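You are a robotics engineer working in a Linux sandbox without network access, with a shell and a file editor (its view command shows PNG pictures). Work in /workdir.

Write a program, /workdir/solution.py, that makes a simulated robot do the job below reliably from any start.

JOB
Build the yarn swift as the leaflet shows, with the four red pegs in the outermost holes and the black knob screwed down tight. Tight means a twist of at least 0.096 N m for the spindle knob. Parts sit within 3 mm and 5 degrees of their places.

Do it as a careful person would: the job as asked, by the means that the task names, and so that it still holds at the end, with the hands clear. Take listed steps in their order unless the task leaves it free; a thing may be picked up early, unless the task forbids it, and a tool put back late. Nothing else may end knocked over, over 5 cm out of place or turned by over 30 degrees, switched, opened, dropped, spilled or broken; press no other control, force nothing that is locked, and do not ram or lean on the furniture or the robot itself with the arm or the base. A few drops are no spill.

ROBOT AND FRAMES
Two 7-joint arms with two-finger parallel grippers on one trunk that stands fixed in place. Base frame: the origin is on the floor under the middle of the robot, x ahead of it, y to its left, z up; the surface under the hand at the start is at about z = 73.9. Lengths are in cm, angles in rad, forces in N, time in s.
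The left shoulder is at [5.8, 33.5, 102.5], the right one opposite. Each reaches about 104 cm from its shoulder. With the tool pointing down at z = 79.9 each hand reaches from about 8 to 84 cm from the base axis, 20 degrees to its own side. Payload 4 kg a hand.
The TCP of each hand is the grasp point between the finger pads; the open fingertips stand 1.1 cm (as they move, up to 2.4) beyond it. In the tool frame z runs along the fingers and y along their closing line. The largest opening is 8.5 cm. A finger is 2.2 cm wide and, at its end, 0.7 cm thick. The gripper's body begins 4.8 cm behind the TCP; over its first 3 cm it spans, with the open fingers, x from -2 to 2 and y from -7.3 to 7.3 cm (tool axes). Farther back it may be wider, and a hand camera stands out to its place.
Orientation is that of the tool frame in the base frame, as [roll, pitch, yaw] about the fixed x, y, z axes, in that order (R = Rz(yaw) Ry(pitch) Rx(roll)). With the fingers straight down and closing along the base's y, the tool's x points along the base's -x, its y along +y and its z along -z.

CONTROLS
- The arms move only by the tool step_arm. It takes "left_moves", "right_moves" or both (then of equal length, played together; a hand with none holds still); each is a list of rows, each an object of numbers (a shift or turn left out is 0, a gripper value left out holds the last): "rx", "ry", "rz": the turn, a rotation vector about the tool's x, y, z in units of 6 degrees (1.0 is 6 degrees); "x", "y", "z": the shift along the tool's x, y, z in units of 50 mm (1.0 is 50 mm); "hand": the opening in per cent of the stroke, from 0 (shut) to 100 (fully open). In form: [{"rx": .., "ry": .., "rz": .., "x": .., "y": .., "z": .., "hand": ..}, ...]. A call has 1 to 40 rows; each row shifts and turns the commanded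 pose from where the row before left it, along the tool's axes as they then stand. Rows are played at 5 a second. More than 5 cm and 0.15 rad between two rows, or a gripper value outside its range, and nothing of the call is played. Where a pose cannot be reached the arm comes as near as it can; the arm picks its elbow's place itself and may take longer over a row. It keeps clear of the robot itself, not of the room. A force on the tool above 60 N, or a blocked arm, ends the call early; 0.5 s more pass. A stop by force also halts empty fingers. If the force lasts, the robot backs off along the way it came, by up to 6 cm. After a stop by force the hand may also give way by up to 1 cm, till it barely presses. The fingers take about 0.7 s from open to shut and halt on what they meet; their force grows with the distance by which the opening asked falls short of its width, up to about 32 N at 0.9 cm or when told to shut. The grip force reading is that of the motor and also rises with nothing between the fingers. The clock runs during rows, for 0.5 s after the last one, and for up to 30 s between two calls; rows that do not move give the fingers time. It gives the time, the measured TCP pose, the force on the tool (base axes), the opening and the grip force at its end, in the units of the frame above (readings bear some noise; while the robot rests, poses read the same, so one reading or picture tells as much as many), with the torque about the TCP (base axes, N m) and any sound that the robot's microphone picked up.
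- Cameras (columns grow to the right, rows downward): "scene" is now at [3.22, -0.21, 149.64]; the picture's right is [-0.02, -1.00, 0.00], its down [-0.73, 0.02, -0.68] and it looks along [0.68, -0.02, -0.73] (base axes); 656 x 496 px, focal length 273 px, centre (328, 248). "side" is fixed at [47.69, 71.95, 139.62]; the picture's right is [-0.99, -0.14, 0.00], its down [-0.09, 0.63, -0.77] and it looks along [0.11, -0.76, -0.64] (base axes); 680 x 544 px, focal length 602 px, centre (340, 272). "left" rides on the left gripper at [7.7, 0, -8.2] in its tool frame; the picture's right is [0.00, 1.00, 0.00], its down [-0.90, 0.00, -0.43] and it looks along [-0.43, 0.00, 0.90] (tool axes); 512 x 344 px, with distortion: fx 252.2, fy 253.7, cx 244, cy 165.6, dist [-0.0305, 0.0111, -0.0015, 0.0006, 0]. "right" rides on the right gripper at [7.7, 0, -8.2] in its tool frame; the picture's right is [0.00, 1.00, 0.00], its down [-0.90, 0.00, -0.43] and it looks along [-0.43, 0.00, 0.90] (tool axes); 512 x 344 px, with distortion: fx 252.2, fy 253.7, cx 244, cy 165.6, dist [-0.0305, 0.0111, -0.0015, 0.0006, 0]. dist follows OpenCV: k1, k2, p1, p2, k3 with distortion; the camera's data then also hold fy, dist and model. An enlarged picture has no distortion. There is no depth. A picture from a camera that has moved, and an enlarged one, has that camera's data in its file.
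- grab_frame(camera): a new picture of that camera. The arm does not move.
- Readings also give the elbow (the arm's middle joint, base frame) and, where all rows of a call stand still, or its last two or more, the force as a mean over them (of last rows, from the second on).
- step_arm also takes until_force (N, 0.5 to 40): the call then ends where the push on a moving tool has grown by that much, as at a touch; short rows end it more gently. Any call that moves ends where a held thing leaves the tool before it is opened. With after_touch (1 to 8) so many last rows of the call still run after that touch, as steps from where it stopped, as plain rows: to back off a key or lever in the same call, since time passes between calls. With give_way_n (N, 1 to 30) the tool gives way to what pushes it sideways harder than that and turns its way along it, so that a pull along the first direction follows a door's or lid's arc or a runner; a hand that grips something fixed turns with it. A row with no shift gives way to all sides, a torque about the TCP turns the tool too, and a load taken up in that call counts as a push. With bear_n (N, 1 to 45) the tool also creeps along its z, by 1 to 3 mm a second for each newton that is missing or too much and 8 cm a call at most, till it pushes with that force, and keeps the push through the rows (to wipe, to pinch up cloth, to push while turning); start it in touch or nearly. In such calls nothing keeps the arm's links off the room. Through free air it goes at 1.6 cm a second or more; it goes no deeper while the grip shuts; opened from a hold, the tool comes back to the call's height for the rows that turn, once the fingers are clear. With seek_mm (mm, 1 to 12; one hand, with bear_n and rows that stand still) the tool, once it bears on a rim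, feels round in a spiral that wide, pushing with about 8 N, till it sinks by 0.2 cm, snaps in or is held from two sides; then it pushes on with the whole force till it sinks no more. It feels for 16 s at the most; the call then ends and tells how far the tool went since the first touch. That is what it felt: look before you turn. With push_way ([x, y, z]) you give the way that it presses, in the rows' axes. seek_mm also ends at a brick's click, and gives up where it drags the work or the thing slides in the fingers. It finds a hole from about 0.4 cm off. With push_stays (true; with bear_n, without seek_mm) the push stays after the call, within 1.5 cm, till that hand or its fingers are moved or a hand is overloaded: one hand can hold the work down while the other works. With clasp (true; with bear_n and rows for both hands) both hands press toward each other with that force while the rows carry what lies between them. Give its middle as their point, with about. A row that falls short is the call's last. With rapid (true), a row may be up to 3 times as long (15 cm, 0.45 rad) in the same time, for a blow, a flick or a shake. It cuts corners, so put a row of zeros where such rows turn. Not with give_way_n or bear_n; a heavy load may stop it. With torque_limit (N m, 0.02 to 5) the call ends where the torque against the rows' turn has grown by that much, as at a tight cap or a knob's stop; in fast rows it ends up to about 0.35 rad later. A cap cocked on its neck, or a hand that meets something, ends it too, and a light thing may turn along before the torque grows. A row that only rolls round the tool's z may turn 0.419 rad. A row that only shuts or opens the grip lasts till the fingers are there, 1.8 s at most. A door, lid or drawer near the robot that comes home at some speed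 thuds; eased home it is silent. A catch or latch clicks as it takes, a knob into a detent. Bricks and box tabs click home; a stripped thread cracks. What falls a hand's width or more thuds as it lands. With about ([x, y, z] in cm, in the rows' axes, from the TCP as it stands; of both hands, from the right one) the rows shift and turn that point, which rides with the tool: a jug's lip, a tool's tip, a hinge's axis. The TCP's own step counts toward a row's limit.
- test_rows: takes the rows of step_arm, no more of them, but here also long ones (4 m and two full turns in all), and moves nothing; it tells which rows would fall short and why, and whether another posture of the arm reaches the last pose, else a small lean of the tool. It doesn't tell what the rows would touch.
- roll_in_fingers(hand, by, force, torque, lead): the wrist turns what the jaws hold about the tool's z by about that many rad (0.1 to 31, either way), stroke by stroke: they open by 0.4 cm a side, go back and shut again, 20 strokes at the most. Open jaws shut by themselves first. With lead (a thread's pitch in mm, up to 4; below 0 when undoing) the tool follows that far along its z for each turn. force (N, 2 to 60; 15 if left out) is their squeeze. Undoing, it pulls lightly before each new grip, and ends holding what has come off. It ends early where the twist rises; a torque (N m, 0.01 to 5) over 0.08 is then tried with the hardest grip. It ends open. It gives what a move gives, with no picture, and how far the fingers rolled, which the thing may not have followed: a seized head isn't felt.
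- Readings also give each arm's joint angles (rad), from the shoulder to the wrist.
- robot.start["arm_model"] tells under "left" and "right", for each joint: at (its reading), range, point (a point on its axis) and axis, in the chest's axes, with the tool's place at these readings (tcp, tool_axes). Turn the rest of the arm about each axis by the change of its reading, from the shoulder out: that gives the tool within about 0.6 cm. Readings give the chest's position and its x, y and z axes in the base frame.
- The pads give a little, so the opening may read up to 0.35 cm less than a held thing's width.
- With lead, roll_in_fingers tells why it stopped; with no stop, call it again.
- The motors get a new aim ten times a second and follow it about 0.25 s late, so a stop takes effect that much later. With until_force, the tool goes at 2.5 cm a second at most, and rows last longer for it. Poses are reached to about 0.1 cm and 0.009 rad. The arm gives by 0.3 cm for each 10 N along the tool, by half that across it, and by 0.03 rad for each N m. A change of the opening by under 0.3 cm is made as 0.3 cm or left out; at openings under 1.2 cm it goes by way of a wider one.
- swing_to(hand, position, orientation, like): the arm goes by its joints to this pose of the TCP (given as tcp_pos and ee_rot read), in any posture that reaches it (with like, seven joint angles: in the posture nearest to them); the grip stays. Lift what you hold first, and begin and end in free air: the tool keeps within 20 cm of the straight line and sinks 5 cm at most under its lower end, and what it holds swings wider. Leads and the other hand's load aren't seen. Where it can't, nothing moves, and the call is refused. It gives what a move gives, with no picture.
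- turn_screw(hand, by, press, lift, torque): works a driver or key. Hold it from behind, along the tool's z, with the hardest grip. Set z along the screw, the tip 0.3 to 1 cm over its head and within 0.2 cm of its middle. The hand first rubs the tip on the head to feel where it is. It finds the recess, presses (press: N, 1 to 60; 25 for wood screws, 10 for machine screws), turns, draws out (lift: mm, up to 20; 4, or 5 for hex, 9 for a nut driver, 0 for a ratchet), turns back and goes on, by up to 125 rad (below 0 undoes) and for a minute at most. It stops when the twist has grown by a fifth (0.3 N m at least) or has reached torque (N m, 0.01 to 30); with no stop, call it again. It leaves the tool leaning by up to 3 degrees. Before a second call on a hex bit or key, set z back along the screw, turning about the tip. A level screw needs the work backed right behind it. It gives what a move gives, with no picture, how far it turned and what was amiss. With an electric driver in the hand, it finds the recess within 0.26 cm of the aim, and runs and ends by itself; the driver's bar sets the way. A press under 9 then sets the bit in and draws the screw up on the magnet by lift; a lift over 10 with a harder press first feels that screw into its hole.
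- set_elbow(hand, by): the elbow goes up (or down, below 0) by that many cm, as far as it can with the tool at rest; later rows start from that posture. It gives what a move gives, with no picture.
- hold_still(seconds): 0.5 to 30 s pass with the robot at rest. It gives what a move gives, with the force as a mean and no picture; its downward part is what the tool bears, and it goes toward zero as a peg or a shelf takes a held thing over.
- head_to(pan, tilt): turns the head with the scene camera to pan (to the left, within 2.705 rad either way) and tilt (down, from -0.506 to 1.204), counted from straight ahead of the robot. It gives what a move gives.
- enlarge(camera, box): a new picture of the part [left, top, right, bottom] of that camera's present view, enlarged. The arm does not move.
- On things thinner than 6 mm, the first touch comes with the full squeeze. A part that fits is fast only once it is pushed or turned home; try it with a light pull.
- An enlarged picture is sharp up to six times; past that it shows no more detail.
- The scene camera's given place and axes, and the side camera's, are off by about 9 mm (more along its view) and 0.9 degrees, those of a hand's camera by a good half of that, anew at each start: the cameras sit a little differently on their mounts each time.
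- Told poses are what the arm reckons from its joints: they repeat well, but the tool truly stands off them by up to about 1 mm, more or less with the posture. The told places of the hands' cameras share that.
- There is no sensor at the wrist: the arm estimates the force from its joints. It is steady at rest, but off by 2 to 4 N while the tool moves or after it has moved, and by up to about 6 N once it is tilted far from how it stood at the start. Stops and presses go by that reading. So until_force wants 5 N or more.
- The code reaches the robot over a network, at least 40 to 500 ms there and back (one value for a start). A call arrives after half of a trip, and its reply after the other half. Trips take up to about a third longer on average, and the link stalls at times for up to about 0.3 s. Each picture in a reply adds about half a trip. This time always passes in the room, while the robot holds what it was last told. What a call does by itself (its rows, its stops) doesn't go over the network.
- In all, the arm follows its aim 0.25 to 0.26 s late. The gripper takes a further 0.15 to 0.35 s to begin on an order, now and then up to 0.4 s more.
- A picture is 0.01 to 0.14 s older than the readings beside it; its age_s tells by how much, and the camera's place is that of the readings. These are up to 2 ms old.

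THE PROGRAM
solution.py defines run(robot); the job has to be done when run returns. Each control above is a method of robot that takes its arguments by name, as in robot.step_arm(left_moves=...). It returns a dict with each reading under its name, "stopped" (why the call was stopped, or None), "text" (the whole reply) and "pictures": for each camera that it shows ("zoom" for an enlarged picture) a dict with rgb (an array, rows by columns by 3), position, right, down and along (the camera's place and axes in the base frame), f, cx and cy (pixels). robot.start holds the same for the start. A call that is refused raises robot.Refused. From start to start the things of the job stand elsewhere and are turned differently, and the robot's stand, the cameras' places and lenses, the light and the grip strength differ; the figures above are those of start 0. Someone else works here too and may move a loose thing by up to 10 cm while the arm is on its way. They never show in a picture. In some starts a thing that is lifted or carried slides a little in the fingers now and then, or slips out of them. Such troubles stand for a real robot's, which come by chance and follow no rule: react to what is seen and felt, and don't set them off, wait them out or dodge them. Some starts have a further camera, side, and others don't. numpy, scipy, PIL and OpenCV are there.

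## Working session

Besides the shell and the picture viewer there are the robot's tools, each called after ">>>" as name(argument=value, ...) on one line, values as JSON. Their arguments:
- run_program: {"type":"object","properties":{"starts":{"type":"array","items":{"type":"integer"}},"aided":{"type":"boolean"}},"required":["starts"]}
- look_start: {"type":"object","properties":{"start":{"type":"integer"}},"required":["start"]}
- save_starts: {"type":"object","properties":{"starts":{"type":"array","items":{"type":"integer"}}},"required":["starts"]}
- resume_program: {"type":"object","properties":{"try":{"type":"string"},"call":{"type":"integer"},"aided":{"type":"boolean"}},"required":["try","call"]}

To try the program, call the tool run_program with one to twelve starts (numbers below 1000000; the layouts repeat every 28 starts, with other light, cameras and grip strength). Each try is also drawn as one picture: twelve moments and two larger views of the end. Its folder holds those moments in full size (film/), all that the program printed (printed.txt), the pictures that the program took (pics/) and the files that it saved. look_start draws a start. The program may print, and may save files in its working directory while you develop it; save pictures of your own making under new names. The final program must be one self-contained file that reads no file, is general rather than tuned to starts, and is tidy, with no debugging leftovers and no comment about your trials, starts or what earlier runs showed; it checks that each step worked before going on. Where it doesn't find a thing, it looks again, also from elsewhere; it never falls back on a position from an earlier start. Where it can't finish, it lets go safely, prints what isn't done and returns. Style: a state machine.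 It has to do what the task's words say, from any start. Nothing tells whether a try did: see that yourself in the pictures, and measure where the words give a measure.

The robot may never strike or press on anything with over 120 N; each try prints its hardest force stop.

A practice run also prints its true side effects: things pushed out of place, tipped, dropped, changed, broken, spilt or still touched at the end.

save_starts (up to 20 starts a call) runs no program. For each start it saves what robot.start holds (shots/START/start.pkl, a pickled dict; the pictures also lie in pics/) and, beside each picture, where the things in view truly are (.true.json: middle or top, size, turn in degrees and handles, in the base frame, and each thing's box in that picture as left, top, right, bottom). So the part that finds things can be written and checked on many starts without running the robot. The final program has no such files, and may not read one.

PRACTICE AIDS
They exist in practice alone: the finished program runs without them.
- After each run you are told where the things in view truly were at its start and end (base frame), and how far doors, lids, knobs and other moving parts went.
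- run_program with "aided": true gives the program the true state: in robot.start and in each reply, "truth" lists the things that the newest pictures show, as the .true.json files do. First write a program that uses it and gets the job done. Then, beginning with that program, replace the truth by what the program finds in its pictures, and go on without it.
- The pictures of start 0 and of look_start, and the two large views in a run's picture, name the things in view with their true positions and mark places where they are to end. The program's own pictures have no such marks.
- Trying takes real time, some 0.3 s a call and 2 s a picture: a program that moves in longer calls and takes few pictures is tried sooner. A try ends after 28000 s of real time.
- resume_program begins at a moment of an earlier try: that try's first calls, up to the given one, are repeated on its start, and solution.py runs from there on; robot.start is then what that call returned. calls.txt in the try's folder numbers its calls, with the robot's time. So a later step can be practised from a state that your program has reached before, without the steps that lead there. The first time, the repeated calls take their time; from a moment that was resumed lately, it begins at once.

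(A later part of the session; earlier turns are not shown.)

```bash
cd /workdir && cat src/d_*.py src/e_*.py src/f_*.py
```

```text
# ---------------------------------------------------------------- calibration

def calibrate_hand(camera, seen, bar):
    """Sets the camera's error so that the edges seen in its views agree on the bar.

    Returns the bar with its true scale; its quality is the worst view's agreement.
    """
    found = np.concatenate([edges.found for edges in seen])

    def adjusted(change):
        camera.error = pose(change[:3], turn(change[3:6]))
        there = bar.moved(change[6:9], turn(UP * change[9]), bar.place)
        there.scale = bar.scale * (1 + change[10])
        return there

    change = np.zeros(11)
    for ease in (60, 20, 6, 2):
        def errors(trial):
            there = adjusted(trial)
            return np.concatenate([edges.errors(there) for edges in seen]) / ease, found * 0.04 * ease ** 2

        change = solve(errors, [0.4, 0.4, 0.8] + [0.5 * DEG] * 3 + [2, 2, 2, 3 * DEG, 0.04], change)
    result = adjusted(change)
    result.quality = float(min(np.mean(abs(edges.errors(result)[edges.found]) < 4) for edges in seen))
    return result


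def calibrate_head(view, sightings, bars):
    """Sets the camera's error so that the bars, as it saw them, come to lie where the hands measured them."""
    pixels = view.project(np.vstack([sighting.world(Bar.holes) for sighting in sightings]))
    holes = np.vstack([bar.world(Bar.holes * np.sign(np.cos(bar.heading - sighting.heading) * np.r_[1, 0, 0] + UP))
                       for bar, sighting in zip(bars, sightings)])

    def errors(change):
        frame = view.told @ pose(change[:3], turn(change[3:]))
        miss = (view.project(holes, frame) - pixels) * view.depth(holes)[:, None] / view.focal
        return miss.ravel() / ease, ease ** 2 * 30

    change = None
    for ease in (3, 0.3):
        change = solve(errors, [0.6, 0.6, 1.2] + [0.6 * DEG] * 3, change)
    view.camera.error = pose(change[:3], turn(change[3:]))


# ---------------------------------------------------------------- the work place

CELL = 0.25  # cm a pixel in views from above
TRAY_HALF, RIM_HEIGHT, RIM_WIDTH, TRAY_FLOOR = (15.0, 40.5), 0.45, 0.9, 0.6
BEHIND_TRAY = 15  # the hands keep within this of the tray's far side, clear of the leaflet

# Log of red over green, of blue over green and of brightness, each against the mat's: middle and spread.
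COLOURS = {
    "mat": ((0, 0, 0), (0.08, 0.09, 0.5)),
    "foot": ((0.38, -0.18, 0.65), (0.17, 0.2, 0.35)),
    "pale": ((0.38, -0.16, 0.7), (0.17, 0.2, 0.35)),
    "dark": ((0.42, 0.0, 0.0), (0.2, 0.2, 0.35)),
    "collar": ((0.12, 0.22, 0.9), (0.14, 0.2, 0.4)),
    "knob": ((0.15, 0.24, -0.3), (0.14, 0.15, 0.7)),
    "peg": ((1.3, 0, -0.2), (0.42, 9, 0.9)),
}


def tones(rgb):
    logs = np.log(rgb + 6)
    return np.stack([logs[..., 0] - logs[..., 1], logs[..., 2] - logs[..., 1], np.log(rgb.mean(-1) + 6)], -1)


def likeness(against_mat, kind):
    middle, spread = COLOURS[kind]
    return np.exp(-0.5 * length((against_mat - middle) / spread) ** 2).astype(np.float32)


def plan_grid(centre, heading, half, cell=CELL):
    """Places on a level rectangle, as a picture whose columns run along `heading`."""
    along, across = np.meshgrid(*[cell * np.arange(-int(size / cell), int(size / cell) + 1) for size in half],
                                indexing="ij")
    return centre + along[..., None] * level(heading) + across[..., None] * level(heading + np.pi / 2)


class Tray:
    """The green mat: its middle, the heading of its short side and its half sizes."""

    def __init__(self, view, height):
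        grid, offsets = plan_grid((65, 0, height), 0, (40, 85)), plan_grid(np.zeros(3), 0, (50, 50))
        seen = tones(view.sample(view.project(grid)))
        self.half, best = np.array(TRAY_HALF), -np.inf
        for heading in np.arange(-40, 41, 2) * DEG:  # the mat is less red than the table round it
            margin = (self.half - abs(offsets @ turn(UP * heading))[..., :2]).min(-1)
            inner, outer = margin > 0, (margin < 0) & (margin > -5)
            contrast = cv2.filter2D(seen[..., 0], -1, outer / outer.sum() - inner / inner.sum())
            if contrast.max() > best:
                best, self.centre, self.heading = contrast.max(), grid.reshape(-1, 3)[contrast.argmax()], heading
        mat = self.margin(grid) > 0
        for _ in range(3):
            green = likeness(seen - np.median(seen[mat], axis=0), "mat") * (self.margin(grid) > -3)
            mat = cv2.morphologyEx(green, cv2.MORPH_OPEN, np.ones((3, 3))) > 0.2
            if not mat.any():
                raise Setback("the tray is not in sight")
            corners = cv2.boxPoints(cv2.minAreaRect(grid[mat][:, :2].astype(np.float32)))
            short, long = sorted(np.diff(corners[:3], axis=0), key=length)
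            self.centre, self.heading = np.r_[corners.mean(0), height], nearest(bearing(short), 0, np.pi)
            self.half = np.array([length(short), length(long)]) / 2
        if max(abs(self.half / TRAY_HALF - 1)) > 0.15:
            raise Setback("the tray is not seen whole")

    @property
    def pose(self):
        return pose(self.centre, turn(UP * self.heading))

    def grid(self, beyond, cell=CELL):
        return plan_grid(self.centre, self.heading, self.half + beyond, cell)

    def margin(self, points):
        """How far inside the rim the points lie."""
        return (self.half - abs((points - self.centre) @ turn(UP * self.heading))[..., :2]).min(-1)

    def floor(self, points):
        """The height of the mat, the rim or the table under the points."""
        margin = self.margin(points)
        return self.centre[2] + np.where(margin > 0, 0, np.where(margin > -RIM_WIDTH, RIM_HEIGHT, -TRAY_FLOOR))

    def surfaced(self, part, eye):
        """A part that was fitted too deep, brought up onto the mat or the table along the line of sight."""
        sunk = self.centre[2] - TRAY_FLOOR * (self.margin(part.shape).min() < -RIM_WIDTH) - part.shape[:, 2].min()
        return part.moved((eye - part.middle) * max(sunk, 0) / (eye - part.middle)[2])


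class Obstacles:
    """The tray and things on it, as upright columns to keep clear of."""

    def __init__(self, tray, things):
        rows = np.array([column for thing in things for column in thing.columns()]).reshape(-1, 6)
        self.starts, ends = rows[:, :2] @ (1, 1j), rows[:, 2:4] @ (1, 1j)
        self.tray, self.runs, self.radii, self.tops = tray, ends - self.starts + 1e-6, rows[:, 4], rows[:, 5]

    def beside(self, points):
        """How far each point lies outside each column, seen from above."""
        offsets = points[:, None, :2] @ (1, 1j) - self.starts
        return abs(offsets - np.clip((offsets * self.runs ** -1).real, 0, 1) * self.runs) - self.radii

    def room(self, points):
        """The least gap between the points and the columns, with some allowance for sideways errors."""
        behind = self.tray.half[0] + BEHIND_TRAY - ((points - self.tray.centre) @ level(self.tray.heading)).max()
        low = points[points[:, 2] < self.tops.max(initial=0) + 4]
        return np.maximum(self.beside(low) - 0.25, low[:, 2:] - self.tops).min(initial=behind)

    def ground(self, points, margin=0.0):
        """The height of the highest thing under each point, or within `margin` of it."""
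        return np.maximum(self.tray.floor(points), ((self.beside(points) < margin) * self.tops).max(1, initial=0))

    def rise(self, points, margin):
        """How far the points have to go up to clear everything by `margin`."""
        return max(0.0, (self.ground(points, margin) + margin - points[:, 2]).max())


# ---------------------------------------------------------------- finding things

LIKELY, SURE, CLEAR = 0.53, 0.6, 0.72  # shares of a part's outline that have to show

# Length, width and height of the patch that each thing makes.
PATCHES = {"foot": (14, 14, 2), "pale": (42, 3.2, 1.5), "dark": (42, 3.2, 1.5),
           "collar": (3.2, 3.2, 1), "knob": (3.2, 3.2, 1.7), "peg": (7, 1.6, 0.9)}
LOOK_ALIKES = {"peg": "peg", "knob": "dark"}


def sure(part):
    if part.quality < SURE:
        raise Setback(f"the {part.kind} is not seen clearly")
    return part


def likeliest(fits):
    """Of fits that are made one by one, the first that is clearly right, or else the best, if there is any."""
    best = None
    for part in fits:
        best = part if best is None or part.quality > best.quality else best
        if best.quality > CLEAR:
            break
    return best


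def patches(kind, view, tray, known, count):
    """Middles and headings of the likeliest patches of the kind's colour and size, apart from known things."""
    long, wide, height = PATCHES[kind]
    mat = tray.grid(-2, 2.0).reshape(-1, 3)
    mat = mat[view.shows(mat, known)]
    if len(mat) < 10:
        return []
    image = likeness(tones(view.rgb) - np.median(tones(view.sample(view.project(mat)[None]))[0], axis=0), kind)
    for part in known:
        for corners in (part.world(solid.corners) for solid in part.solids):
            if LOOK_ALIKES.get(kind) == part.kind and view.depth(corners).min() > 3:
                cv2.fillConvexPoly(image, cv2.convexHull(view.project(corners).round().astype(np.int32)), 0)
    grid = tray.grid(BEHIND_TRAY + 5) + UP * height
    above = view.sample(view.project(grid), np.pad(image[1:-1, 1:-1], 1))
    offsets = plan_grid(np.zeros(3), tray.heading, [long / 2 + 1.75] * 2)
    headings = np.arange(0, np.pi, wide / long / 2) if long > wide else np.zeros(1)
    scores = []
    for heading in headings:
        along, across = abs(offsets @ level(heading)), abs(offsets @ level(heading + np.pi / 2))
        outside = np.hypot(np.maximum(along - (long - wide) / 2, 0), across) - wide / 2
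        inner, outer = outside < -0.2, (outside > 0.4) & (outside < 1.5)
        scores.append(cv2.filter2D(above, -1, (inner / inner.sum() - outer / outer.sum()).astype(np.float32)))
    score, way = np.max(scores, axis=0), np.argmax(scores, axis=0)
    found = []
    while len(found) < count and score.max() > 0.12:
        peak = np.unravel_index(score.argmax(), score.shape)
        found.append((grid[peak], headings[way[peak]]))
        along, across = (abs((grid - grid[peak]) @ level(found[-1][1] + quarter)) for quarter in (0, np.pi / 2))
        score[(along < 0.7 * long) & (across < wide)] = 0
    return found


def attitudes(kind, heading):
    """The ways in which a kind of thing may rest, the usual one first: its axes and the height of its middle."""
    def tipped(towards, angle=90):
        return turn(UP * towards) @ turn([0, angle * DEG, 0])

    if kind == "collar":
        return [(np.eye(3), COLLAR_HEIGHT / 2)] + [(tipped(step * 30 * DEG), 1.63) for step in range(6)]
    if kind == "knob":
        return ([(tipped(0, angle), KNOB_HEIGHT / 2) for angle in (0, 180)]
                + [(tipped(step * 30 * DEG, 82), 1.5) for step in range(12)])
    if kind == "peg":
        return [(np.eye(3), PEG_HEIGHT / 2 + 0.1), (tipped(heading), 0.88), (tipped(heading + np.pi), 0.88)]
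    if kind == "foot":
        return [(np.eye(3), SPINDLE_TOP / 2)] + [(tipped(step * 60 * DEG, 9), SPINDLE_TOP / 2 + 1) for step in range(6)]
    flat = turn(UP * heading)
    return [(flat, BAR_HEIGHT / 2)] + [(flat @ turn(AHEAD * roll * DEG), 1.5) for roll in (90, 25, -25, 65, -65)]


def right_way_round(bar, view, hidden_by=()):
    """The bar or its upside-down twin, by whether the view shows the peg holes."""
    def evidence(option):
        edges = Edges(option, view, hidden_by)
        on_holes = length(edges.points[:, None] - Bar.holes).min(1) < HOLE_RADIUS + 0.1
        return np.sum(edges.match(0.1).found[on_holes] - 0.55) if on_holes.any() else 0

    return max((bar, bar.moved(spin=turn(np.pi * bar.pose[:3, 0]), about=bar.middle)), key=evidence)


def settle(part, views, shift, hidden_by, height=0.3):
    """Fits a part that rests somewhere near where it is thought to be."""
    spread = (shift, shift, height)
    if isinstance(part, Bar):
        tilt = np.array([3 * height, 3 * height, 3 * shift]) * DEG
        seen = fit(part, views, spread, tilt, part.pose[:3, :3], hidden_by=hidden_by)
        other = right_way_round(seen, views[0], hidden_by)
        return seen if other is seen else fit(other, views, spread, tilt, other.pose[:3, :3], hidden_by=hidden_by)
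    if abs(part.axis[2]) > 0.998:
        plumb = part.moved(spin=turn(np.cross(part.axis, UP * part.axis[2])), about=part.middle)
        return fit(plumb, views, spread, hidden_by=hidden_by)
    return fit(part, views, spread, np.array([5, 5, 10]) * DEG, turn(UP * bearing(part.axis)), hidden_by=hidden_by)


def fit_whole_bar(bar, view, shift, axes):
    """Fits a bar that may be a hole or more out of place along its length."""
    step = (HOLE_PLACES[1] - HOLE_PLACES[0]) * bar.pose[:3, 0]
    for sides in ([0], [-1, 0, 1], [0]):
        bar = max((fit(bar.moved(side * step), [view], shift, [1.2 * DEG] * 3, axes) for side in sides),
                  key=lambda part: part.quality)
    return bar


def candidates(kind, patch, view, scene):
    """Fits of the kind at a patch, in each attitude and on each surface along that line of sight."""
    (spot, heading), known, scale = patch, scene.things(), scene.scale
    ground = Obstacles(scene.tray, [thing for thing in known if thing.kind not in ("collar", "knob", "peg")]).ground
    surfaces = sorted({*ground(line(spot, view.on_plane(view.project(spot), spot[2] + 10), 1.0)).round(1)})
    for (axes, height), surface in itertools.product(attitudes(kind, heading), surfaces):
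        part = new_part(kind, pose(axes=axes), scale)
        over_patch = (SPINDLE_TOP / 2 - PATCHES[kind][2]) * (kind == "foot")
        middle = view.on_plane(view.project(spot), surface + height * scale - over_patch)
        if abs(ground(middle[None], 0.5)[0] - surface) < 1.6:
            part = part.moved(middle + UP * over_patch - part.middle)
            part = settle(part, [view], 0.7, known, 1.2 if isinstance(part, Bar) else 0.4)
            part.quality -= scene.doubt(part) + 0.4 * max(0, 0.75 - view.shows(part.shape, known).mean())
            yield scene.tray.surfaced(part, view.eye)


def search(camera, whole, kind, scene):
    """A thing of this kind that the camera sees apart from the known ones, or None."""
    long, wide, _ = PATCHES[kind]

    def fits():
        for patch in patches(kind, whole, scene.tray, scene.things(), 3):
            ends = patch[0] + np.outer((-1, 1), level(patch[1])) * (long - wide) / 2
            view = camera.look(np.vstack([around(end, wide / 2 + 1.5) for end in ends]))
            yield from candidates(kind, patch, view, scene)

    part = likeliest(fits())
    return part if part and part.quality > LIKELY else None


# ---------------------------------------------------------------- the arms

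class Stance(NamedTuple):
    """A pose of the tool; unless it is banked, its fingers close along a level line."""
    place: np.ndarray
    heading: float
    lean: float
    bank: float = 0.0

    @classmethod
    def of(cls, tool, near_heading):
        return cls(tool[:3, 3], nearest(bearing(-tool[:3, 0]), near_heading), -np.arcsin(tool[2, 0]),
                   np.arctan2(-tool[2, 1], -tool[2, 2]))

    @property
    def tool(self):
        return pose(self.place, tool_axes(self.heading, self.lean) @ turn(AHEAD * self.bank))

    def shifted(self, by):
        return self._replace(place=self.place + by)

    def advanced(self, by):
        return self.shifted(self.tool[:3, 2] * by)

    def at_least(self, height):
        return self.shifted(UP * max(0, height - self.place[2]))

    def way_to(self, goal, step, swing):
        turned = length(np.subtract(goal[1:], self[1:]))
        count = int(max(length(goal.place - self.place) / step, turned / swing)) + 1
        return [Stance(*(a + (b - a) * k / count for a, b in zip(self, goal))) for k in range(1, count + 1)]


def row(shift=np.zeros(3), spin=np.zeros(3)):
    return dict(zip(("x", "y", "z", "rx", "ry", "rz"), np.r_[shift / 5, spin / (6 * DEG)].tolist()))


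class Arm:
    """One arm with its camera; `load` is the part that it holds, posed in the tool's frame."""
    UPPER_ARM, FOREARM, HAND = 42.1, 31.45, 31.0
    REACH, ROLL, LEAST_BEND, MOST_BEND = 71.0, 130 * DEG, 15 * DEG, 110 * DEG
    FINEST_SHIFT, FINEST_TILT = 0.075, 0.4 * DEG  # poses are reached only to about a millimetre and half a degree

    def __init__(self, robot, side):
        self.robot, self.side, self.sign = robot, side, 1 if side == "left" else -1
        self.shoulder = np.array([6.0, 33.3 * self.sign, 102.5])
        self.rest = Stance(np.array([30.0, 55.0 * self.sign, 105.0]), np.pi + self.sign * 20 * DEG, 0.0)
        self.camera, self.mount, self.load = Camera(robot, side), None, None
        self.read(robot.start)

    def read(self, reply):
        place, angles, self.opening, joints = (np.array(reply[f"{self.side}_{name}"], float)
                                               for name in ("tcp_pos", "ee_rot", "width", "joint angles"))
        tool = pose(place, Rotation.from_euler("xyz", angles).as_matrix())
        flipped = abs(joints[4]) > np.pi / 2
        self.twisted = flipped or abs(joints[2]) > 2
        self.stance = Stance.of(tool, self.inward(place) - self.sign * joints[6] * (not flipped))
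        self.mount = seen_from(tool, self.camera.told) if self.mount is None else self.mount
        self.camera.told = tool @ self.mount
        self.camera.hidden_by = [Fingers(tool, self.opening)]
        return reply

    @property
    def tool(self):
        """The tool's pose by the last reading or, more finely, by the last picture of the hand's camera."""
        return self.camera.told @ np.linalg.inv(self.mount)

    @property
    def held(self):
        return self.load.at(self.tool @ self.load.pose)

    @held.setter
    def held(self, part):
        self.load = part.at(seen_from(self.tool, part.pose))

    def span(self, point):
        return length((point - self.shoulder)[..., :2])

    def inward(self, point):
        """The heading at which the wrist's roll is in the middle of its range."""
        return bearing(point - self.shoulder) + np.pi

    def standing(self, place, heading, lean):
        return Stance(place, nearest(heading, self.inward(place)), lean)

    def wrist(self, stance):
        """The wrist's place, from the shoulder."""
        return stance.place - self.HAND * stance.tool[:3, 2] - self.shoulder

    def stretch(self, stance):
        return length(self.wrist(stance))

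    def bend(self, stance):
        """By how much the hand points lower than the forearm, with the elbow up."""
        wrist, stretch, fingers = self.wrist(stance), self.stretch(stance), stance.tool[:3, 2]
        cosine = (stretch ** 2 + self.FOREARM ** 2 - self.UPPER_ARM ** 2) / (2 * stretch * self.FOREARM)
        return np.arcsin(wrist[2] / stretch) + np.arcsin(np.clip(cosine, -1, 1)) + tipping(-fingers, bearing(wrist))

    def raised(self, stance, height):
        """The stance at this height at least, leaning back on the way up as far as the arm needs."""
        high = stance.at_least(height)
        leans = np.linspace(stance.lean, stance.lean - 2 * DEG * (high.place[2] - stance.place[2]), 8)
        return next((option for option in (high._replace(lean=lean) for lean in leans)
                     if self.bend(option) < self.MOST_BEND and self.stretch(option) < self.REACH), high)

    def reaches(self, stance, rise=8.0):
        return (abs(stance.heading - self.inward(stance.place)) < self.ROLL
                and self.stretch(stance) > 28 and self.stretch(stance.shifted(UP * rise)) < self.REACH)

    def rows(self, stances, step, swing):
        rows, tool = [], self.tool
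        for start, end in zip((self.stance, *stances), stances):
            for stance in start.way_to(end, step, swing):
                change, tool = seen_from(tool, stance.tool), stance.tool
                rows.append(row(change[:3, 3], turn_vector(change[:3, :3])))
        return rows

    def can_pass(self, *stances):
        reply = self.robot.test_rows(**{f"{self.side}_moves": self.rows(stances, 12, 0.5)[:40]})
        return "every row is in reach" in reply["text"]

    def step(self, rows, **options):
        return self.read(self.robot.step_arm(**{f"{self.side}_moves": rows}, **options))["stopped"]

    def play(self, rows, touch=None):
        """Plays the rows and comes to rest; with `touch` (N), returns True where it stopped at a contact."""
        rows = rows + [row()] * 3
        for first in range(0, len(rows), 40):
            stopped = self.step(rows[first:first + 40], **({"until_force": touch} if touch else {}))
            self.check_load()
            if stopped and touch:
                return True
            if stopped:
                raise Setback(f"the {self.side} arm was stopped: {stopped}")
        return False

    def move(self, *stances, step=3.0, touch=None):
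        touched = self.play(self.rows(stances, step, 0.13), touch)
        if not touched and length(self.stance.place - stances[-1].place) > 1.2:
            raise Setback(f"the {self.side} arm fell short")

    def retire(self, height):
        """Goes up and to rest, with its joints in their usual posture."""
        self.play(self.rows([self.raised(self.stance, height)], 3.0, 0.13))
        direct = self.can_pass(self.rest)
        if direct:
            self.move(self.rest, step=4.0)
        if self.twisted or not direct:
            self.untwist()
            self.move(self.rest, step=4.0)

    def untwist(self):
        """Straightens the wrist, so that the joints can swing back while the hand hardly moves."""
        straight = Stance(self.shoulder + (45, 0, 14), np.pi, -65 * DEG)
        self.play(self.rows([self.stance._replace(place=straight.place), straight], 4.0, 0.13))
        self.read(self.robot.swing_to(hand=self.side, position=straight.place.tolist(), like=[0, 0, 0, 2, 0, 0, 0],
                                      orientation=Rotation.from_matrix(straight.tool[:3, :3]).as_euler("xyz").tolist()))

    def nudge(self, shift=np.zeros(3), spin=np.zeros(3)):
        """A small step that leaves the rest of the commanded pose just as it is."""
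        self.play([row(shift @ self.tool[:3, :3], spin @ self.tool[:3, :3])])

    def align(self, axis, shift=np.zeros(3)):
        """A small step that also tilts the load about its lower end, if it is out of line with the axis."""
        spin = np.cross(self.held.axis, axis)
        spin *= length(spin) > self.FINEST_TILT
        self.nudge(shift + np.cross(spin, self.tool[:3, 3] - self.held.place), spin)

    def trim(self, aside):
        """Moves the load's lower end sideways, a peg's the last bit by a slight tilt; False if it is there."""
        if length(aside) > self.FINEST_SHIFT:
            self.nudge(aside)
        elif length(aside) > 0.03 and self.load.kind == "peg":
            self.nudge(spin=np.cross(aside, UP) / (self.tool[2, 3] - self.held.place[2]))
        else:
            return False
        return True

    def grip(self, *openings):
        if abs(self.opening - openings[-1]) > 0.3:
            self.step([{"hand": 100 * opening / WIDE_OPEN} for opening in openings])

    def take(self, part):
        self.grip(0)
        self.held = part.gripped(self.tool)

    def holds(self):
        width = BAR_HEIGHT if abs(self.load.axis[1]) > 0.7 else GRIPS[self.load.kind][1]
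        return abs(self.opening - width * self.load.scale) < 0.5

    def check_load(self):
        if self.load and not self.holds():
            raise Setback(f"the {self.load.kind} is not in the hand")

    def wait(self, seconds):
        self.read(self.robot.hold_still(seconds=seconds))
```

```bash
cd /workdir && cat src/g_*.py src/h_*.py src/i_*.py src/j_*.py
```

```text
# ---------------------------------------------------------------- planning

LEANS = np.array([0, -8, -15, -22, -28, -34]) * DEG
WIDE_LEANS = np.arange(-60, 41, 5) * DEG  # for a part that has fallen over


def may_lean(lean):
    return WIDE_LEANS[0] - 3 * DEG < lean < WIDE_LEANS[-1] + 3 * DEG


def opening_for(part):
    return GRIPS[part.kind][1] * part.scale + 1.5


class Planner:
    """Chooses how an arm takes a part and how it sets it down, among obstacles."""

    def __init__(self, obstacles, part, slide=0.0):
        self.obstacles, self.part, self.slide = obstacles, part, slide
        self.hand = gripper_skin(opening_for(part))

    def strain(self, arm, stance, coming_from):
        """The cost of a stance; infinite where it is out of reach or the open hand has no room."""
        if not (may_lean(stance.lean) and arm.reaches(stance)):
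            return np.inf
        room = self.obstacles.room(carried(stance.tool, self.hand))
        easy_lean = -15 * DEG if self.part.kind == "peg" else 0
        return np.inf if room < 0.05 else (
            ((stance.lean - easy_lean) / (20 * DEG)) ** 2 + 3 * max(0, 1.2 - room) ** 2
            + ((stance.heading - arm.inward(stance.place)) / (90 * DEG)) ** 2
            + 0.5 * min(abs(stance.heading - coming_from), 0.5) + 2 * (arm.bend(stance) < arm.LEAST_BEND))

    def grasp(self, arm, heading, lean, goal):
        """The stance that takes the part with the fingertips clear of the ground here and at the goal."""
        part, axes = self.part, tool_axes(heading, lean)
        height, width, bite = np.array(GRIPS[part.kind]) * part.scale
        if isinstance(part, Bar):  # an overturned one leaves the usual grip to the hand that takes it over
            side = np.sign(part.pose[:3, 0] @ level(heading)) * (-1 if part.overturned else 1)
            point = carried(part.pose, (side * (BAR_GRIP + self.slide), 0, height))
        else:
            point = carried(part.pose, (0, 0, height + self.slide))
        pads = point + np.outer((-0.5, 0.5), axes[:, 1]) * opening_for(part)
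        depth = point[2] - max(part.shape[:, 2].min(), *self.obstacles.tray.floor(pads)) - 0.2
        last_lean = lean + part.tipped(heading) * goal.upright
        if depth < 0.1 + 0.45 * abs(np.sin(2 * lean)) or not may_lean(last_lean):
            return None
        bite = min(bite, (depth - PAD * abs(np.sin(lean))) / np.cos(lean))
        if goal.upright:
            bite = min(bite, (height - 0.2 - PAD * abs(np.sin(last_lean))) / np.cos(last_lean))
        return arm.standing(point + axes[:, 2] * (bite - fingertip(width)), heading, lean)

    @staticmethod
    def placing(arm, load, goal, heading):
        """The stance near this heading in which the load comes to stand as the goal does."""
        def held(lean):
            return load.at(pose(axes=tool_axes(heading, lean)) @ load.pose)

        lean = nearest(held(0).tipped(heading) - goal.tipped(heading), 0)
        if isinstance(load, Bar):
            heading += nearest(goal.heading - held(lean).heading, 0, np.pi)
        return arm.standing(goal.place - tool_axes(heading, lean) @ load.place, heading, lean)

    def placings(self, arm, load, goal, coming_from):
        """The possible placings with their costs, the best first."""
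        stances = (self.placing(arm, load, goal, heading) for heading in goal.headings())
        costs = ((self.strain(arm, stance, coming_from), stance) for stance in stances)
        return cheapest(entry for entry in costs if entry[0] < np.inf)

    def transfers(self, arms, goal):
        """The possible ways to bring the part to the goal, as (cost, arm, grasp, placing), the best first."""
        found = []
        for arm, lean in itertools.product(arms, LEANS if self.part.axis[2] > 0.9 else WIDE_LEANS):
            grasps = filter(None, (self.grasp(arm, heading, lean, goal) for heading in self.part.headings()))
            costs = [(self.strain(arm, grasp, arm.stance.heading), grasp) for grasp in grasps]
            for cost, grasp in cheapest(costs)[:2]:
                if cost < np.inf:
                    load = self.part.at(seen_from(grasp.tool, self.part.pose))
                    cost += 0.5 * (length(arm.stance.place - grasp.place) > 20)
                    found += [(cost + more, arm, grasp, placing)
                              for more, placing in self.placings(arm, load, goal, grasp.heading)[:1]]
        return cheapest(found)


def lookouts(arm, point, across, tray, things):
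    """Stances from which the arm's camera sees a point from low down, best at right angles to `across`."""
    lean, slope = 25 * DEG, 0.32
    obstacles, hand, sights = Obstacles(tray, things), gripper_skin(WIDE_OPEN), point + ring(1.5, 1.0, 12)
    found = []
    for heading, distance in itertools.product(np.arange(36) * 10 * DEG, range(36, 72, 7)):
        eye = point + distance * (slope * UP - level(heading))
        stance = arm.standing(eye - tool_axes(heading, lean) @ arm.mount[:3, 3], heading, lean)
        on_own_side = arm.sign * (eye - point)[1] > 8
        if on_own_side and arm.reaches(stance, 0) and obstacles.room(carried(stance.tool, hand)) > 3.5:
            hidden = np.any([thing.hides(eye, sights) for thing in things], axis=0).mean()
            found.append((4 * np.cos(heading - across) ** 2 + distance / 20 + 10 * hidden, stance))
    return [stance for _, stance in cheapest(found)]


def free_spots(obstacles, radius, cell):
    """Places on the mat with this much room round them."""
    spots = obstacles.tray.grid(-radius, cell).reshape(-1, 3)
    return spots[obstacles.beside(spots).min(1) > radius]


def best_cross(arms, tray, spot, scale, things):
    """The cost and heading of the best way for the pale arm to lie on a spindle at this spot."""
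    loose = [thing for thing in things if thing.kind not in ("foot", "collar", "pale")]
    beside_pale = Obstacles(tray, loose).beside
    beside_dark = Obstacles(tray, [thing for thing in loose if thing.kind != "dark"]).beside
    pegs = np.array([thing.place for thing in things if thing.kind == "peg"])
    pegger = min(arms, key=lambda arm: arm.span(pegs).sum())
    costs = {}
    for heading in np.arange(0, np.pi, 5 * DEG):
        ways = level(heading), level(heading + np.pi / 2)
        ends = np.array([[spot - way * scale * BAR_LENGTH / 2, spot + way * scale * BAR_LENGTH / 2] for way in ways])
        gaps = np.array([beside(line(*pair, 1.0)).min() for beside, pair in zip((beside_pale, beside_dark), ends)])
        holes = spot + (ends.reshape(4, 3) - spot) * 2 * HOLE_PLACES[-1] / BAR_LENGTH
        costs[heading] = (25 * np.sum(np.maximum(0, 5.5 - gaps) ** 2) + 1000 * (gaps.min() < 2.2)
                          + np.sum(np.maximum(0, pegger.span(holes) - 72) ** 2)
                          + np.sum(np.maximum(0, -tray.margin(holes)) ** 2))
    return min(zip(costs.values(), costs))


def best_spot(arms, tray, foot, things):
    """Where the foot should stand, so that every part can be brought there and the knob screwed from above."""
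    def cost(spot):
        if min(arm.span(spot) for arm in arms) > 67:
            return np.inf
        spans = [min(max(arm.span(spot), arm.span(thing.place)) for arm in arms)
                 for thing in things if thing.kind in ("collar", "knob", "dark")]
        moving = length((spot - foot.place)[:2])
        return (best_cross(arms, tray, spot, foot.scale, things)[0] + np.sum(np.maximum(0, np.array(spans) - 72) ** 2)
                + (moving > 0) * (250 + 5 * moving))

    spots = free_spots(Obstacles(tray, things), FOOT_RADIUS * foot.scale + 1.2, 1.5)
    return min([foot.place] * bool(foot.upright) + list(spots), key=cost, default=foot.place)


# ---------------------------------------------------------------- the swift

class Seat(NamedTuple):
    """Where a part goes: on which part, where in that part's frame, and how far in from the first touch."""
    base: str
    place: tuple
    depth: float

    def mouth(self, base):
        return base.world(self.place + UP * self.depth)


def on_spindle(height, recess=0.0):
    return Seat("foot", (0, 0, height), SPINDLE_TOP - recess - height)


def in_hole(bar, side):
    return Seat(bar, (side * HOLE_PLACES[-1], 0, BAR_HEIGHT - TENON), TENON)


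SEATS = {  # in the leaflet's order
    "collar": on_spindle(FOOT_HEIGHT),
    "pale": on_spindle(FOOT_HEIGHT + COLLAR_HEIGHT),
    "dark": on_spindle(FOOT_HEIGHT + COLLAR_HEIGHT, BAR_HEIGHT / 2),
    "knob": on_spindle(SPINDLE_TOP - 0.5),
    "peg 1": in_hole("dark", -1), "peg 2": in_hole("dark", 1),
    "peg 3": in_hole("pale", -1), "peg 4": in_hole("pale", 1),
}
THREAD_PITCH, THREAD_LENGTH = 0.125, 0.78


def kind_of(name):
    return name.split()[0]


class Scene:
    """What is known of the kit: where the loose parts were last seen, and what is put together."""

    def __init__(self, tray, scale=1.0, bars=()):
        self.tray, self.scale = tray, scale
        self.loose = {bar.kind: Bar(bar.kind, bar.pose, scale) for bar in bars}
        self.seated, self.tight, self.cross_heading = [], False, 0.0
        self.dark_tip = 0.0  # a single peg may weigh its end of the dark arm down
        self.block = None
        self.doubted = []  # places at which a close look found nothing

    def missing(self):
        return [name for name in ("foot", *self.waiting()) if name not in self.loose]

    def waiting(self):
        return [name for name in SEATS if name not in self.seated]

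    def forget(self, name):
        self.loose.pop(name, None)
        self.seated = [other for other in self.seated if other != name]

    def note_seated(self, name):
        self.forget(name)
        self.seated.append(name)

    def note_block(self):
        """Places the block by the pegs that stand in it."""
        places = [part.place for part in self.loose.values() if part.kind == "peg" and part.upright]
        if len(places) > 2:
            places = carried(np.linalg.inv(self.tray.pose), places) * (1, 1, 0)
            self.block = Block("block", self.tray.pose @ pose((places.min(0) + places.max(0)) / 2), self.scale)

    def note_tray(self, tray):
        """Follows the tray and its block if they have been shifted."""
        if length(tray.centre - self.tray.centre) + abs(tray.heading - self.tray.heading) * TRAY_HALF[1] > 1:
            self.block = self.block and self.block.at(tray.pose @ seen_from(self.tray.pose, self.block.pose))
            self.tray = tray

    def doubt(self, part):
        """How much speaks against a thing that seems to be seen like this."""
        looked_in_vain = any(length((part.middle - place)[:2]) < 3 for place in self.doubted)
        return 0.06 * (not part.upright) + 0.01 * max(0, -self.tray.margin(part.middle)) + 0.12 * looked_in_vain

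    def part(self, name):
        return self.on_seat(name) if name in self.seated else self.loose[name]

    def on_seat(self, name):
        seat, axes = SEATS[name], turn(UP * self.cross_heading)
        base = self.part(seat.base)
        place = base.world(seat.place - UP * THREAD_LENGTH * (name == "knob" and self.tight))
        if name == "dark":
            axes = axes @ turn(UP * np.pi / 2) @ turn([0, self.dark_tip, 0])
        return new_part(kind_of(name), pose(place, base.pose[:3, :3] if isinstance(base, Bar) else axes), self.scale)

    def goal(self, name):
        """A part as it is to be held on its seat: level, even if that is tipped."""
        part = self.on_seat(name)
        return part.at(pose(part.place, turn(UP * bearing(part.pose[:3, 0]))))

    def after(self, turned=0.0, **moved):
        """The scene as it will be once the cross is turned or loose parts are moved."""
        twin = copy.copy(self)
        twin.cross_heading, twin.loose = self.cross_heading + turned, {**self.loose, **moved}
        return twin

    def with_cross(self, hub, heading):
        """The scene with the pale arm lying this way and, if that is elsewhere, the swift standing under this hub."""
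        foot = self.loose["foot"]
        shift = (hub - foot.place) * (1, 1, 0)
        return self.after(nearest(heading - self.cross_heading, 0, np.pi),
                          foot=foot.moved(shift * (length(shift) > 0.5)))

    def things(self, *but):
        names = [*self.loose, *(self.seated if "foot" in self.loose else ())]
        return [self.part(name) for name in names if name not in but] + [self.block] * bool(self.block)

    def obstacles(self, *but):
        return Obstacles(self.tray, self.things(*but))

    def spots(self, name, near):
        """The part as it might rest on free places of the mat, the nearest places first."""
        part, obstacles = new_part(kind_of(name), pose(), self.scale), self.obstacles(name)
        headings = {"peg": (0, 45, 90, 135), "pale": (90, 82, 98), "dark": (90, 82, 98)}.get(part.kind, (0,))
        count = 1 if part.kind in ("foot", "pale", "dark") else None
        ways = [way for heading in headings for way in attitudes(part.kind, self.tray.heading + heading * DEG)[:count]]
        ways = list({axes.tobytes(): (axes, height) for axes, height in ways}.values())
        places = free_spots(obstacles, *((2.5, 1.5) if isinstance(part, Bar) else (4.5, 3.0)))
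        for place, (axes, height) in itertools.product(sorted(places, key=lambda place: length(place - near)), ways):
            spot = part.at(pose(place + (UP * height - axes[:, 2] * part.height / 2) * self.scale, axes))
            if obstacles.beside(spot.shape).min() > 1 and self.tray.margin(spot.shape).min() > 0.5:
                yield spot


# ---------------------------------------------------------------- getting a part to its seat

class Push(NamedTuple):
    """A stroke of the shut fingertips against a part, with the scene as it is at each point of their path."""
    name: str
    path: list
    scenes: list

    def stroke(self, arms):
        """The best arm and stances for it, or None."""
        hand, found = gripper_skin(0), []
        obstacles = [self.scenes[0].obstacles()] + [scene.obstacles(self.name) for scene in self.scenes[1:]]
        for arm, quarter, lean in itertools.product(arms, range(4), WIDE_LEANS[::3]):
            inward = arm.inward(self.path[0])
            heading = nearest(bearing(self.path[-1] - self.path[0]) + quarter * np.pi / 2, inward)
            to_tcp = UP * PAD * abs(np.sin(lean)) - tool_axes(heading, lean)[:, 2] * fingertip(0)
            stances = [Stance(point + to_tcp, heading, lean) for point in self.path]
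            if all(map(arm.reaches, stances)):
                room = min(things.room(carried(stance.tool, hand)) for things, stance in zip(obstacles, stances))
                found += [(2 * lean ** 2 + 0.1 * abs(heading - inward) - min(room, 1), arm, stances)] * bool(room > 0)
        return next(((arm, stances) for _, arm, stances in cheapest(found)[:3]
                     if arm.can_pass(stances[0], stances[-1])), None)


def cross_turns(scene):
    """Pushes against the pale arm that turn the cross without its meeting anything."""
    hub = scene.part("pale").place
    in_the_way = Obstacles(scene.tray, [part for part in scene.things("foot", *scene.seated)
                                        if part.shape[:, 2].max() > hub[2] - 0.3])
    cross = np.vstack([scene.part(name).shape for name in ("pale", "dark") if name in scene.seated]) - hub
    for sense, side, size in itertools.product((-1, 1), (0, np.pi), range(15, 121, 15)):
        angles = sense * np.arange(-10, size + 1, 5) * DEG
        if all(in_the_way.room(hub + cross @ turn(-UP * angle)) > 0.7 for angle in angles[3:]):
            beside_arm = scene.cross_heading + side + angles - sense * 17 * DEG
            yield Push("pale", [hub + 0.4 * UP + 10 * level(heading) for heading in beside_arm],
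                       [scene.after(angle * (angle * sense > 0)) for angle in angles])


def shoves(scene, name):
    """Pushes that slide a small part away from whatever it lies against."""
    part, others = scene.loose[name], scene.obstacles(name, *scene.seated)
    for heading, aside in itertools.product(bearing(part.axis) + np.arange(12) * 30 * DEG, (0, -0.9, 0.9)):
        way, stretches = level(heading), np.arange(-1.0, 6)
        behind = part.middle + way * (((part.shape - part.middle) @ way).min() - 1.2) + np.cross(UP, way) * aside
        path = behind + np.outer(stretches, way)
        path[:, 2] = max(part.shape[:, 2].min(), scene.tray.floor(path[:, None] + ring(1.5, 0, 8)).max()) + 0.25
        parts = [part.moved(way * max(stretch, 0)) for stretch in stretches]
        gaps = [(moved.shape[:, 2] - others.ground(moved.shape)).min() for moved in parts]
        if min(gaps) > min(gaps[0], 0) - 0.1 and gaps[-1] > -0.2:
            yield Push(name, list(path), [scene.after(**{name: moved}) for moved in parts])


class Route:
    """The ways in which a loose part can get to a goal: at once, by a stopover on the mat, or after a push."""

    def __init__(self, arms, scene, name, goal=None):
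        self.arms, self.scene, self.name = arms, scene, name
        self.part, self.goal, self.obstacles = scene.loose[name], goal or scene.goal(name), scene.obstacles(name)
        self.cross = Obstacles(scene.tray, [scene.part(name) for name in ("pale", "dark") if name in scene.seated])

    def transfers(self, part, goal):
        if (self.cross.ground(part.shape, 0.8) > part.shape[:, 2].max() + 0.5).any():
            return []
        found = (Planner(self.obstacles, part, slide).transfers(self.arms, goal)
                 for slide in (0, *SLIDES.get(part.kind, ()) * (part is self.part)))
        return next(filter(None, found), [])

    def cost(self):
        return min((way[0] for way in self.transfers(self.part, self.goal)), default=100 + self.crowding())

    def crowding(self):
        return np.sum(np.maximum(0, 8 - self.obstacles.beside(self.part.middle[None])) ** 2)

    def way(self, part=None, goal=None, skip=0):
        """The best arm and grasp for one carry, leaving `skip` of them till last, or None."""
        transfers = self.transfers(part or self.part, goal or self.goal)
        for _, arm, grasp, placing in (transfers[skip:] + transfers[:skip])[:8]:
            if arm.can_pass(grasp.shifted(UP * 7), grasp, placing.shifted(UP * 6), placing):
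                return arm, grasp
        return None

    def stopover(self, tries=400):
        """A place and attitude on the mat by way of which two carries do it, or None."""
        spots = (spot for spot in self.scene.spots(self.name, (self.part.place + self.goal.place) / 2)
                 if -0.3 < spot.axis[2] < self.part.axis[2] + 1.3)
        return next((spot for spot in itertools.islice(spots, tries if self.way(goal=self.part) else 0)
                     if self.transfers(spot, self.goal) and self.way(goal=spot) and self.way(part=spot)), None)

    def push(self, attempt):
        """A push that opens a way, or failing that a different one each attempt, with its arm and stances."""
        lying_peg = self.part.kind == "peg" and self.part.axis[2] < 0.9
        pushes = [*(cross_turns(self.scene) if "pale" in self.scene.seated else ()),
                  *(shoves(self.scene, self.name) if self.part.kind in ("collar", "knob") or lying_peg else ())]
        routes = [Route(self.arms, push.scenes[-1], self.name) for push in pushes]
        ranked = cheapest((route.crowding() + 0.3 * len(push.path) + 30 * (push.name == self.name), push, route)
                          for push, route in zip(pushes, routes))
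        possible = []
        for _, push, route in ranked:
            stroke = push.stroke(self.arms)
            if stroke and (route.way() or len(possible) < 8 and route.stopover(40)):
                return push, *stroke
            possible += [(push, *stroke)] if stroke else []
        if not possible:
            raise Setback(f"there is no way to bring the {self.name} to its seat")
        possible = [entry for entry in possible if entry[0].name == self.name] or possible
        return possible[attempt % len(possible)]


# ---------------------------------------------------------------- watching a part go in

class Watcher:
    """The free hand's camera, standing to one side, where it sees how high the arm's load is over its seat."""

    def __init__(self, camera, arm, scene, name):
        self.camera, self.arm, self.seat, self.bias = camera, arm, SEATS[name], np.zeros(3)
        self.base, self.others = scene.part(self.seat.base), scene.things(name, self.seat.base)
        self.on_base = seen_from(self.base.pose, scene.on_seat(name).pose)
        views = [self.look(self.base.shape), self.look(around(self.mouth, 4))]
        tilt = np.array([1, 2, 1.5]) * DEG * isinstance(self.base, Bar)
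        self.base = sure(fit(self.base, views, [0.4] * 3, tilt, self.base.pose[:3, :3],
                             hidden_by=[arm.held if arm.load else scene.on_seat(name)]))
        self.outward = self.base.pose[:3, 0] * self.seat.place[0] * self.base.scale
        self.level = self.mouth[2] - self.outward[2] * (self.outward[2] > 0.12)  # a peg may tip the other end up

    @property
    def mouth(self):
        return self.seat.mouth(self.base)

    @property
    def axis(self):
        """The way that the seat points: up, or a little inward on the raised end of a bar."""
        return UP + self.outward * min(self.pressed + 0.1, 0) / HOLE_PLACES[-1] ** 2

    @property
    def aside(self):
        """The level way from the load's lower end to the seat's axis."""
        return (self.mouth - self.axis * max(self.entered, 0) - self.arm.held.place) * (1, 1, 0)

    @property
    def entered(self):
        return self.mouth[2] - self.arm.held.place[2]

    @property
    def pressed(self):
        """How far the mouth lies under its height on a level base."""
        return self.level + self.bias[2] - self.mouth[2]

    def look(self, points):
        view = self.camera.look(points - self.bias)
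        view.told = pose(self.bias) @ view.told
        view.hidden_by = view.hidden_by + self.arm.camera.hidden_by + self.others
        return view

    def agree_on(self, base):
        """From now on sees the seat just where another camera has measured it."""
        shift = self.seat.mouth(base) - self.mouth
        self.base, self.bias = self.base.moved(shift), self.bias + shift

    def follow(self):
        """Measures a base that may tip anew, and the load as far as it is in sight."""
        arm, base = self.arm, self.base
        own_eye, view, held = arm.camera.look().eye, self.look(around(self.mouth + 2 * UP, 3.5)), arm.held
        if isinstance(base, Bar):
            self.base = sure(likeliest(fit(base, [view], [0.03] * 3, np.array([0.3, 0.7, 0.2]) * play * DEG,
                                           base.pose[:3, :3], hidden_by=[held], tries=play) for play in (1, 3)))
        own_sight = tool_axes(arm.stance.heading, -tipping(own_eye - held.middle, arm.stance.heading))
        free = self.entered < 0.5
        seen = fit(held, [view], (0.12, 0.02, 0.3 if free else 0.01), np.array([0.3, 3, 0.3]) * DEG, own_sight,
                   hidden_by=[self.base], tries=int(free))
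        arm.held = seen if seen.quality > SURE else held

    def height_of(self, part):
        """How far over its seat a part that was let go is seen to stand; infinite if it is not there."""
        goal = part.at(self.base.pose @ self.on_base)
        tilt = np.array([1, 1, 1.5]) * DEG * isinstance(part, Bar) + np.array([1, 1, 0]) * DEG * (part.kind == "peg")
        seen = fit(goal, [self.look(goal.close_up)], (0.08, 0.08, 0.5), tilt, about=goal.place,
                   hidden_by=[self.base.moved(-0.35 * UP)])
        miss = seen.place - goal.place
        return miss[2] if seen.quality > LIKELY and length(miss[:2]) < 0.4 else np.inf
```

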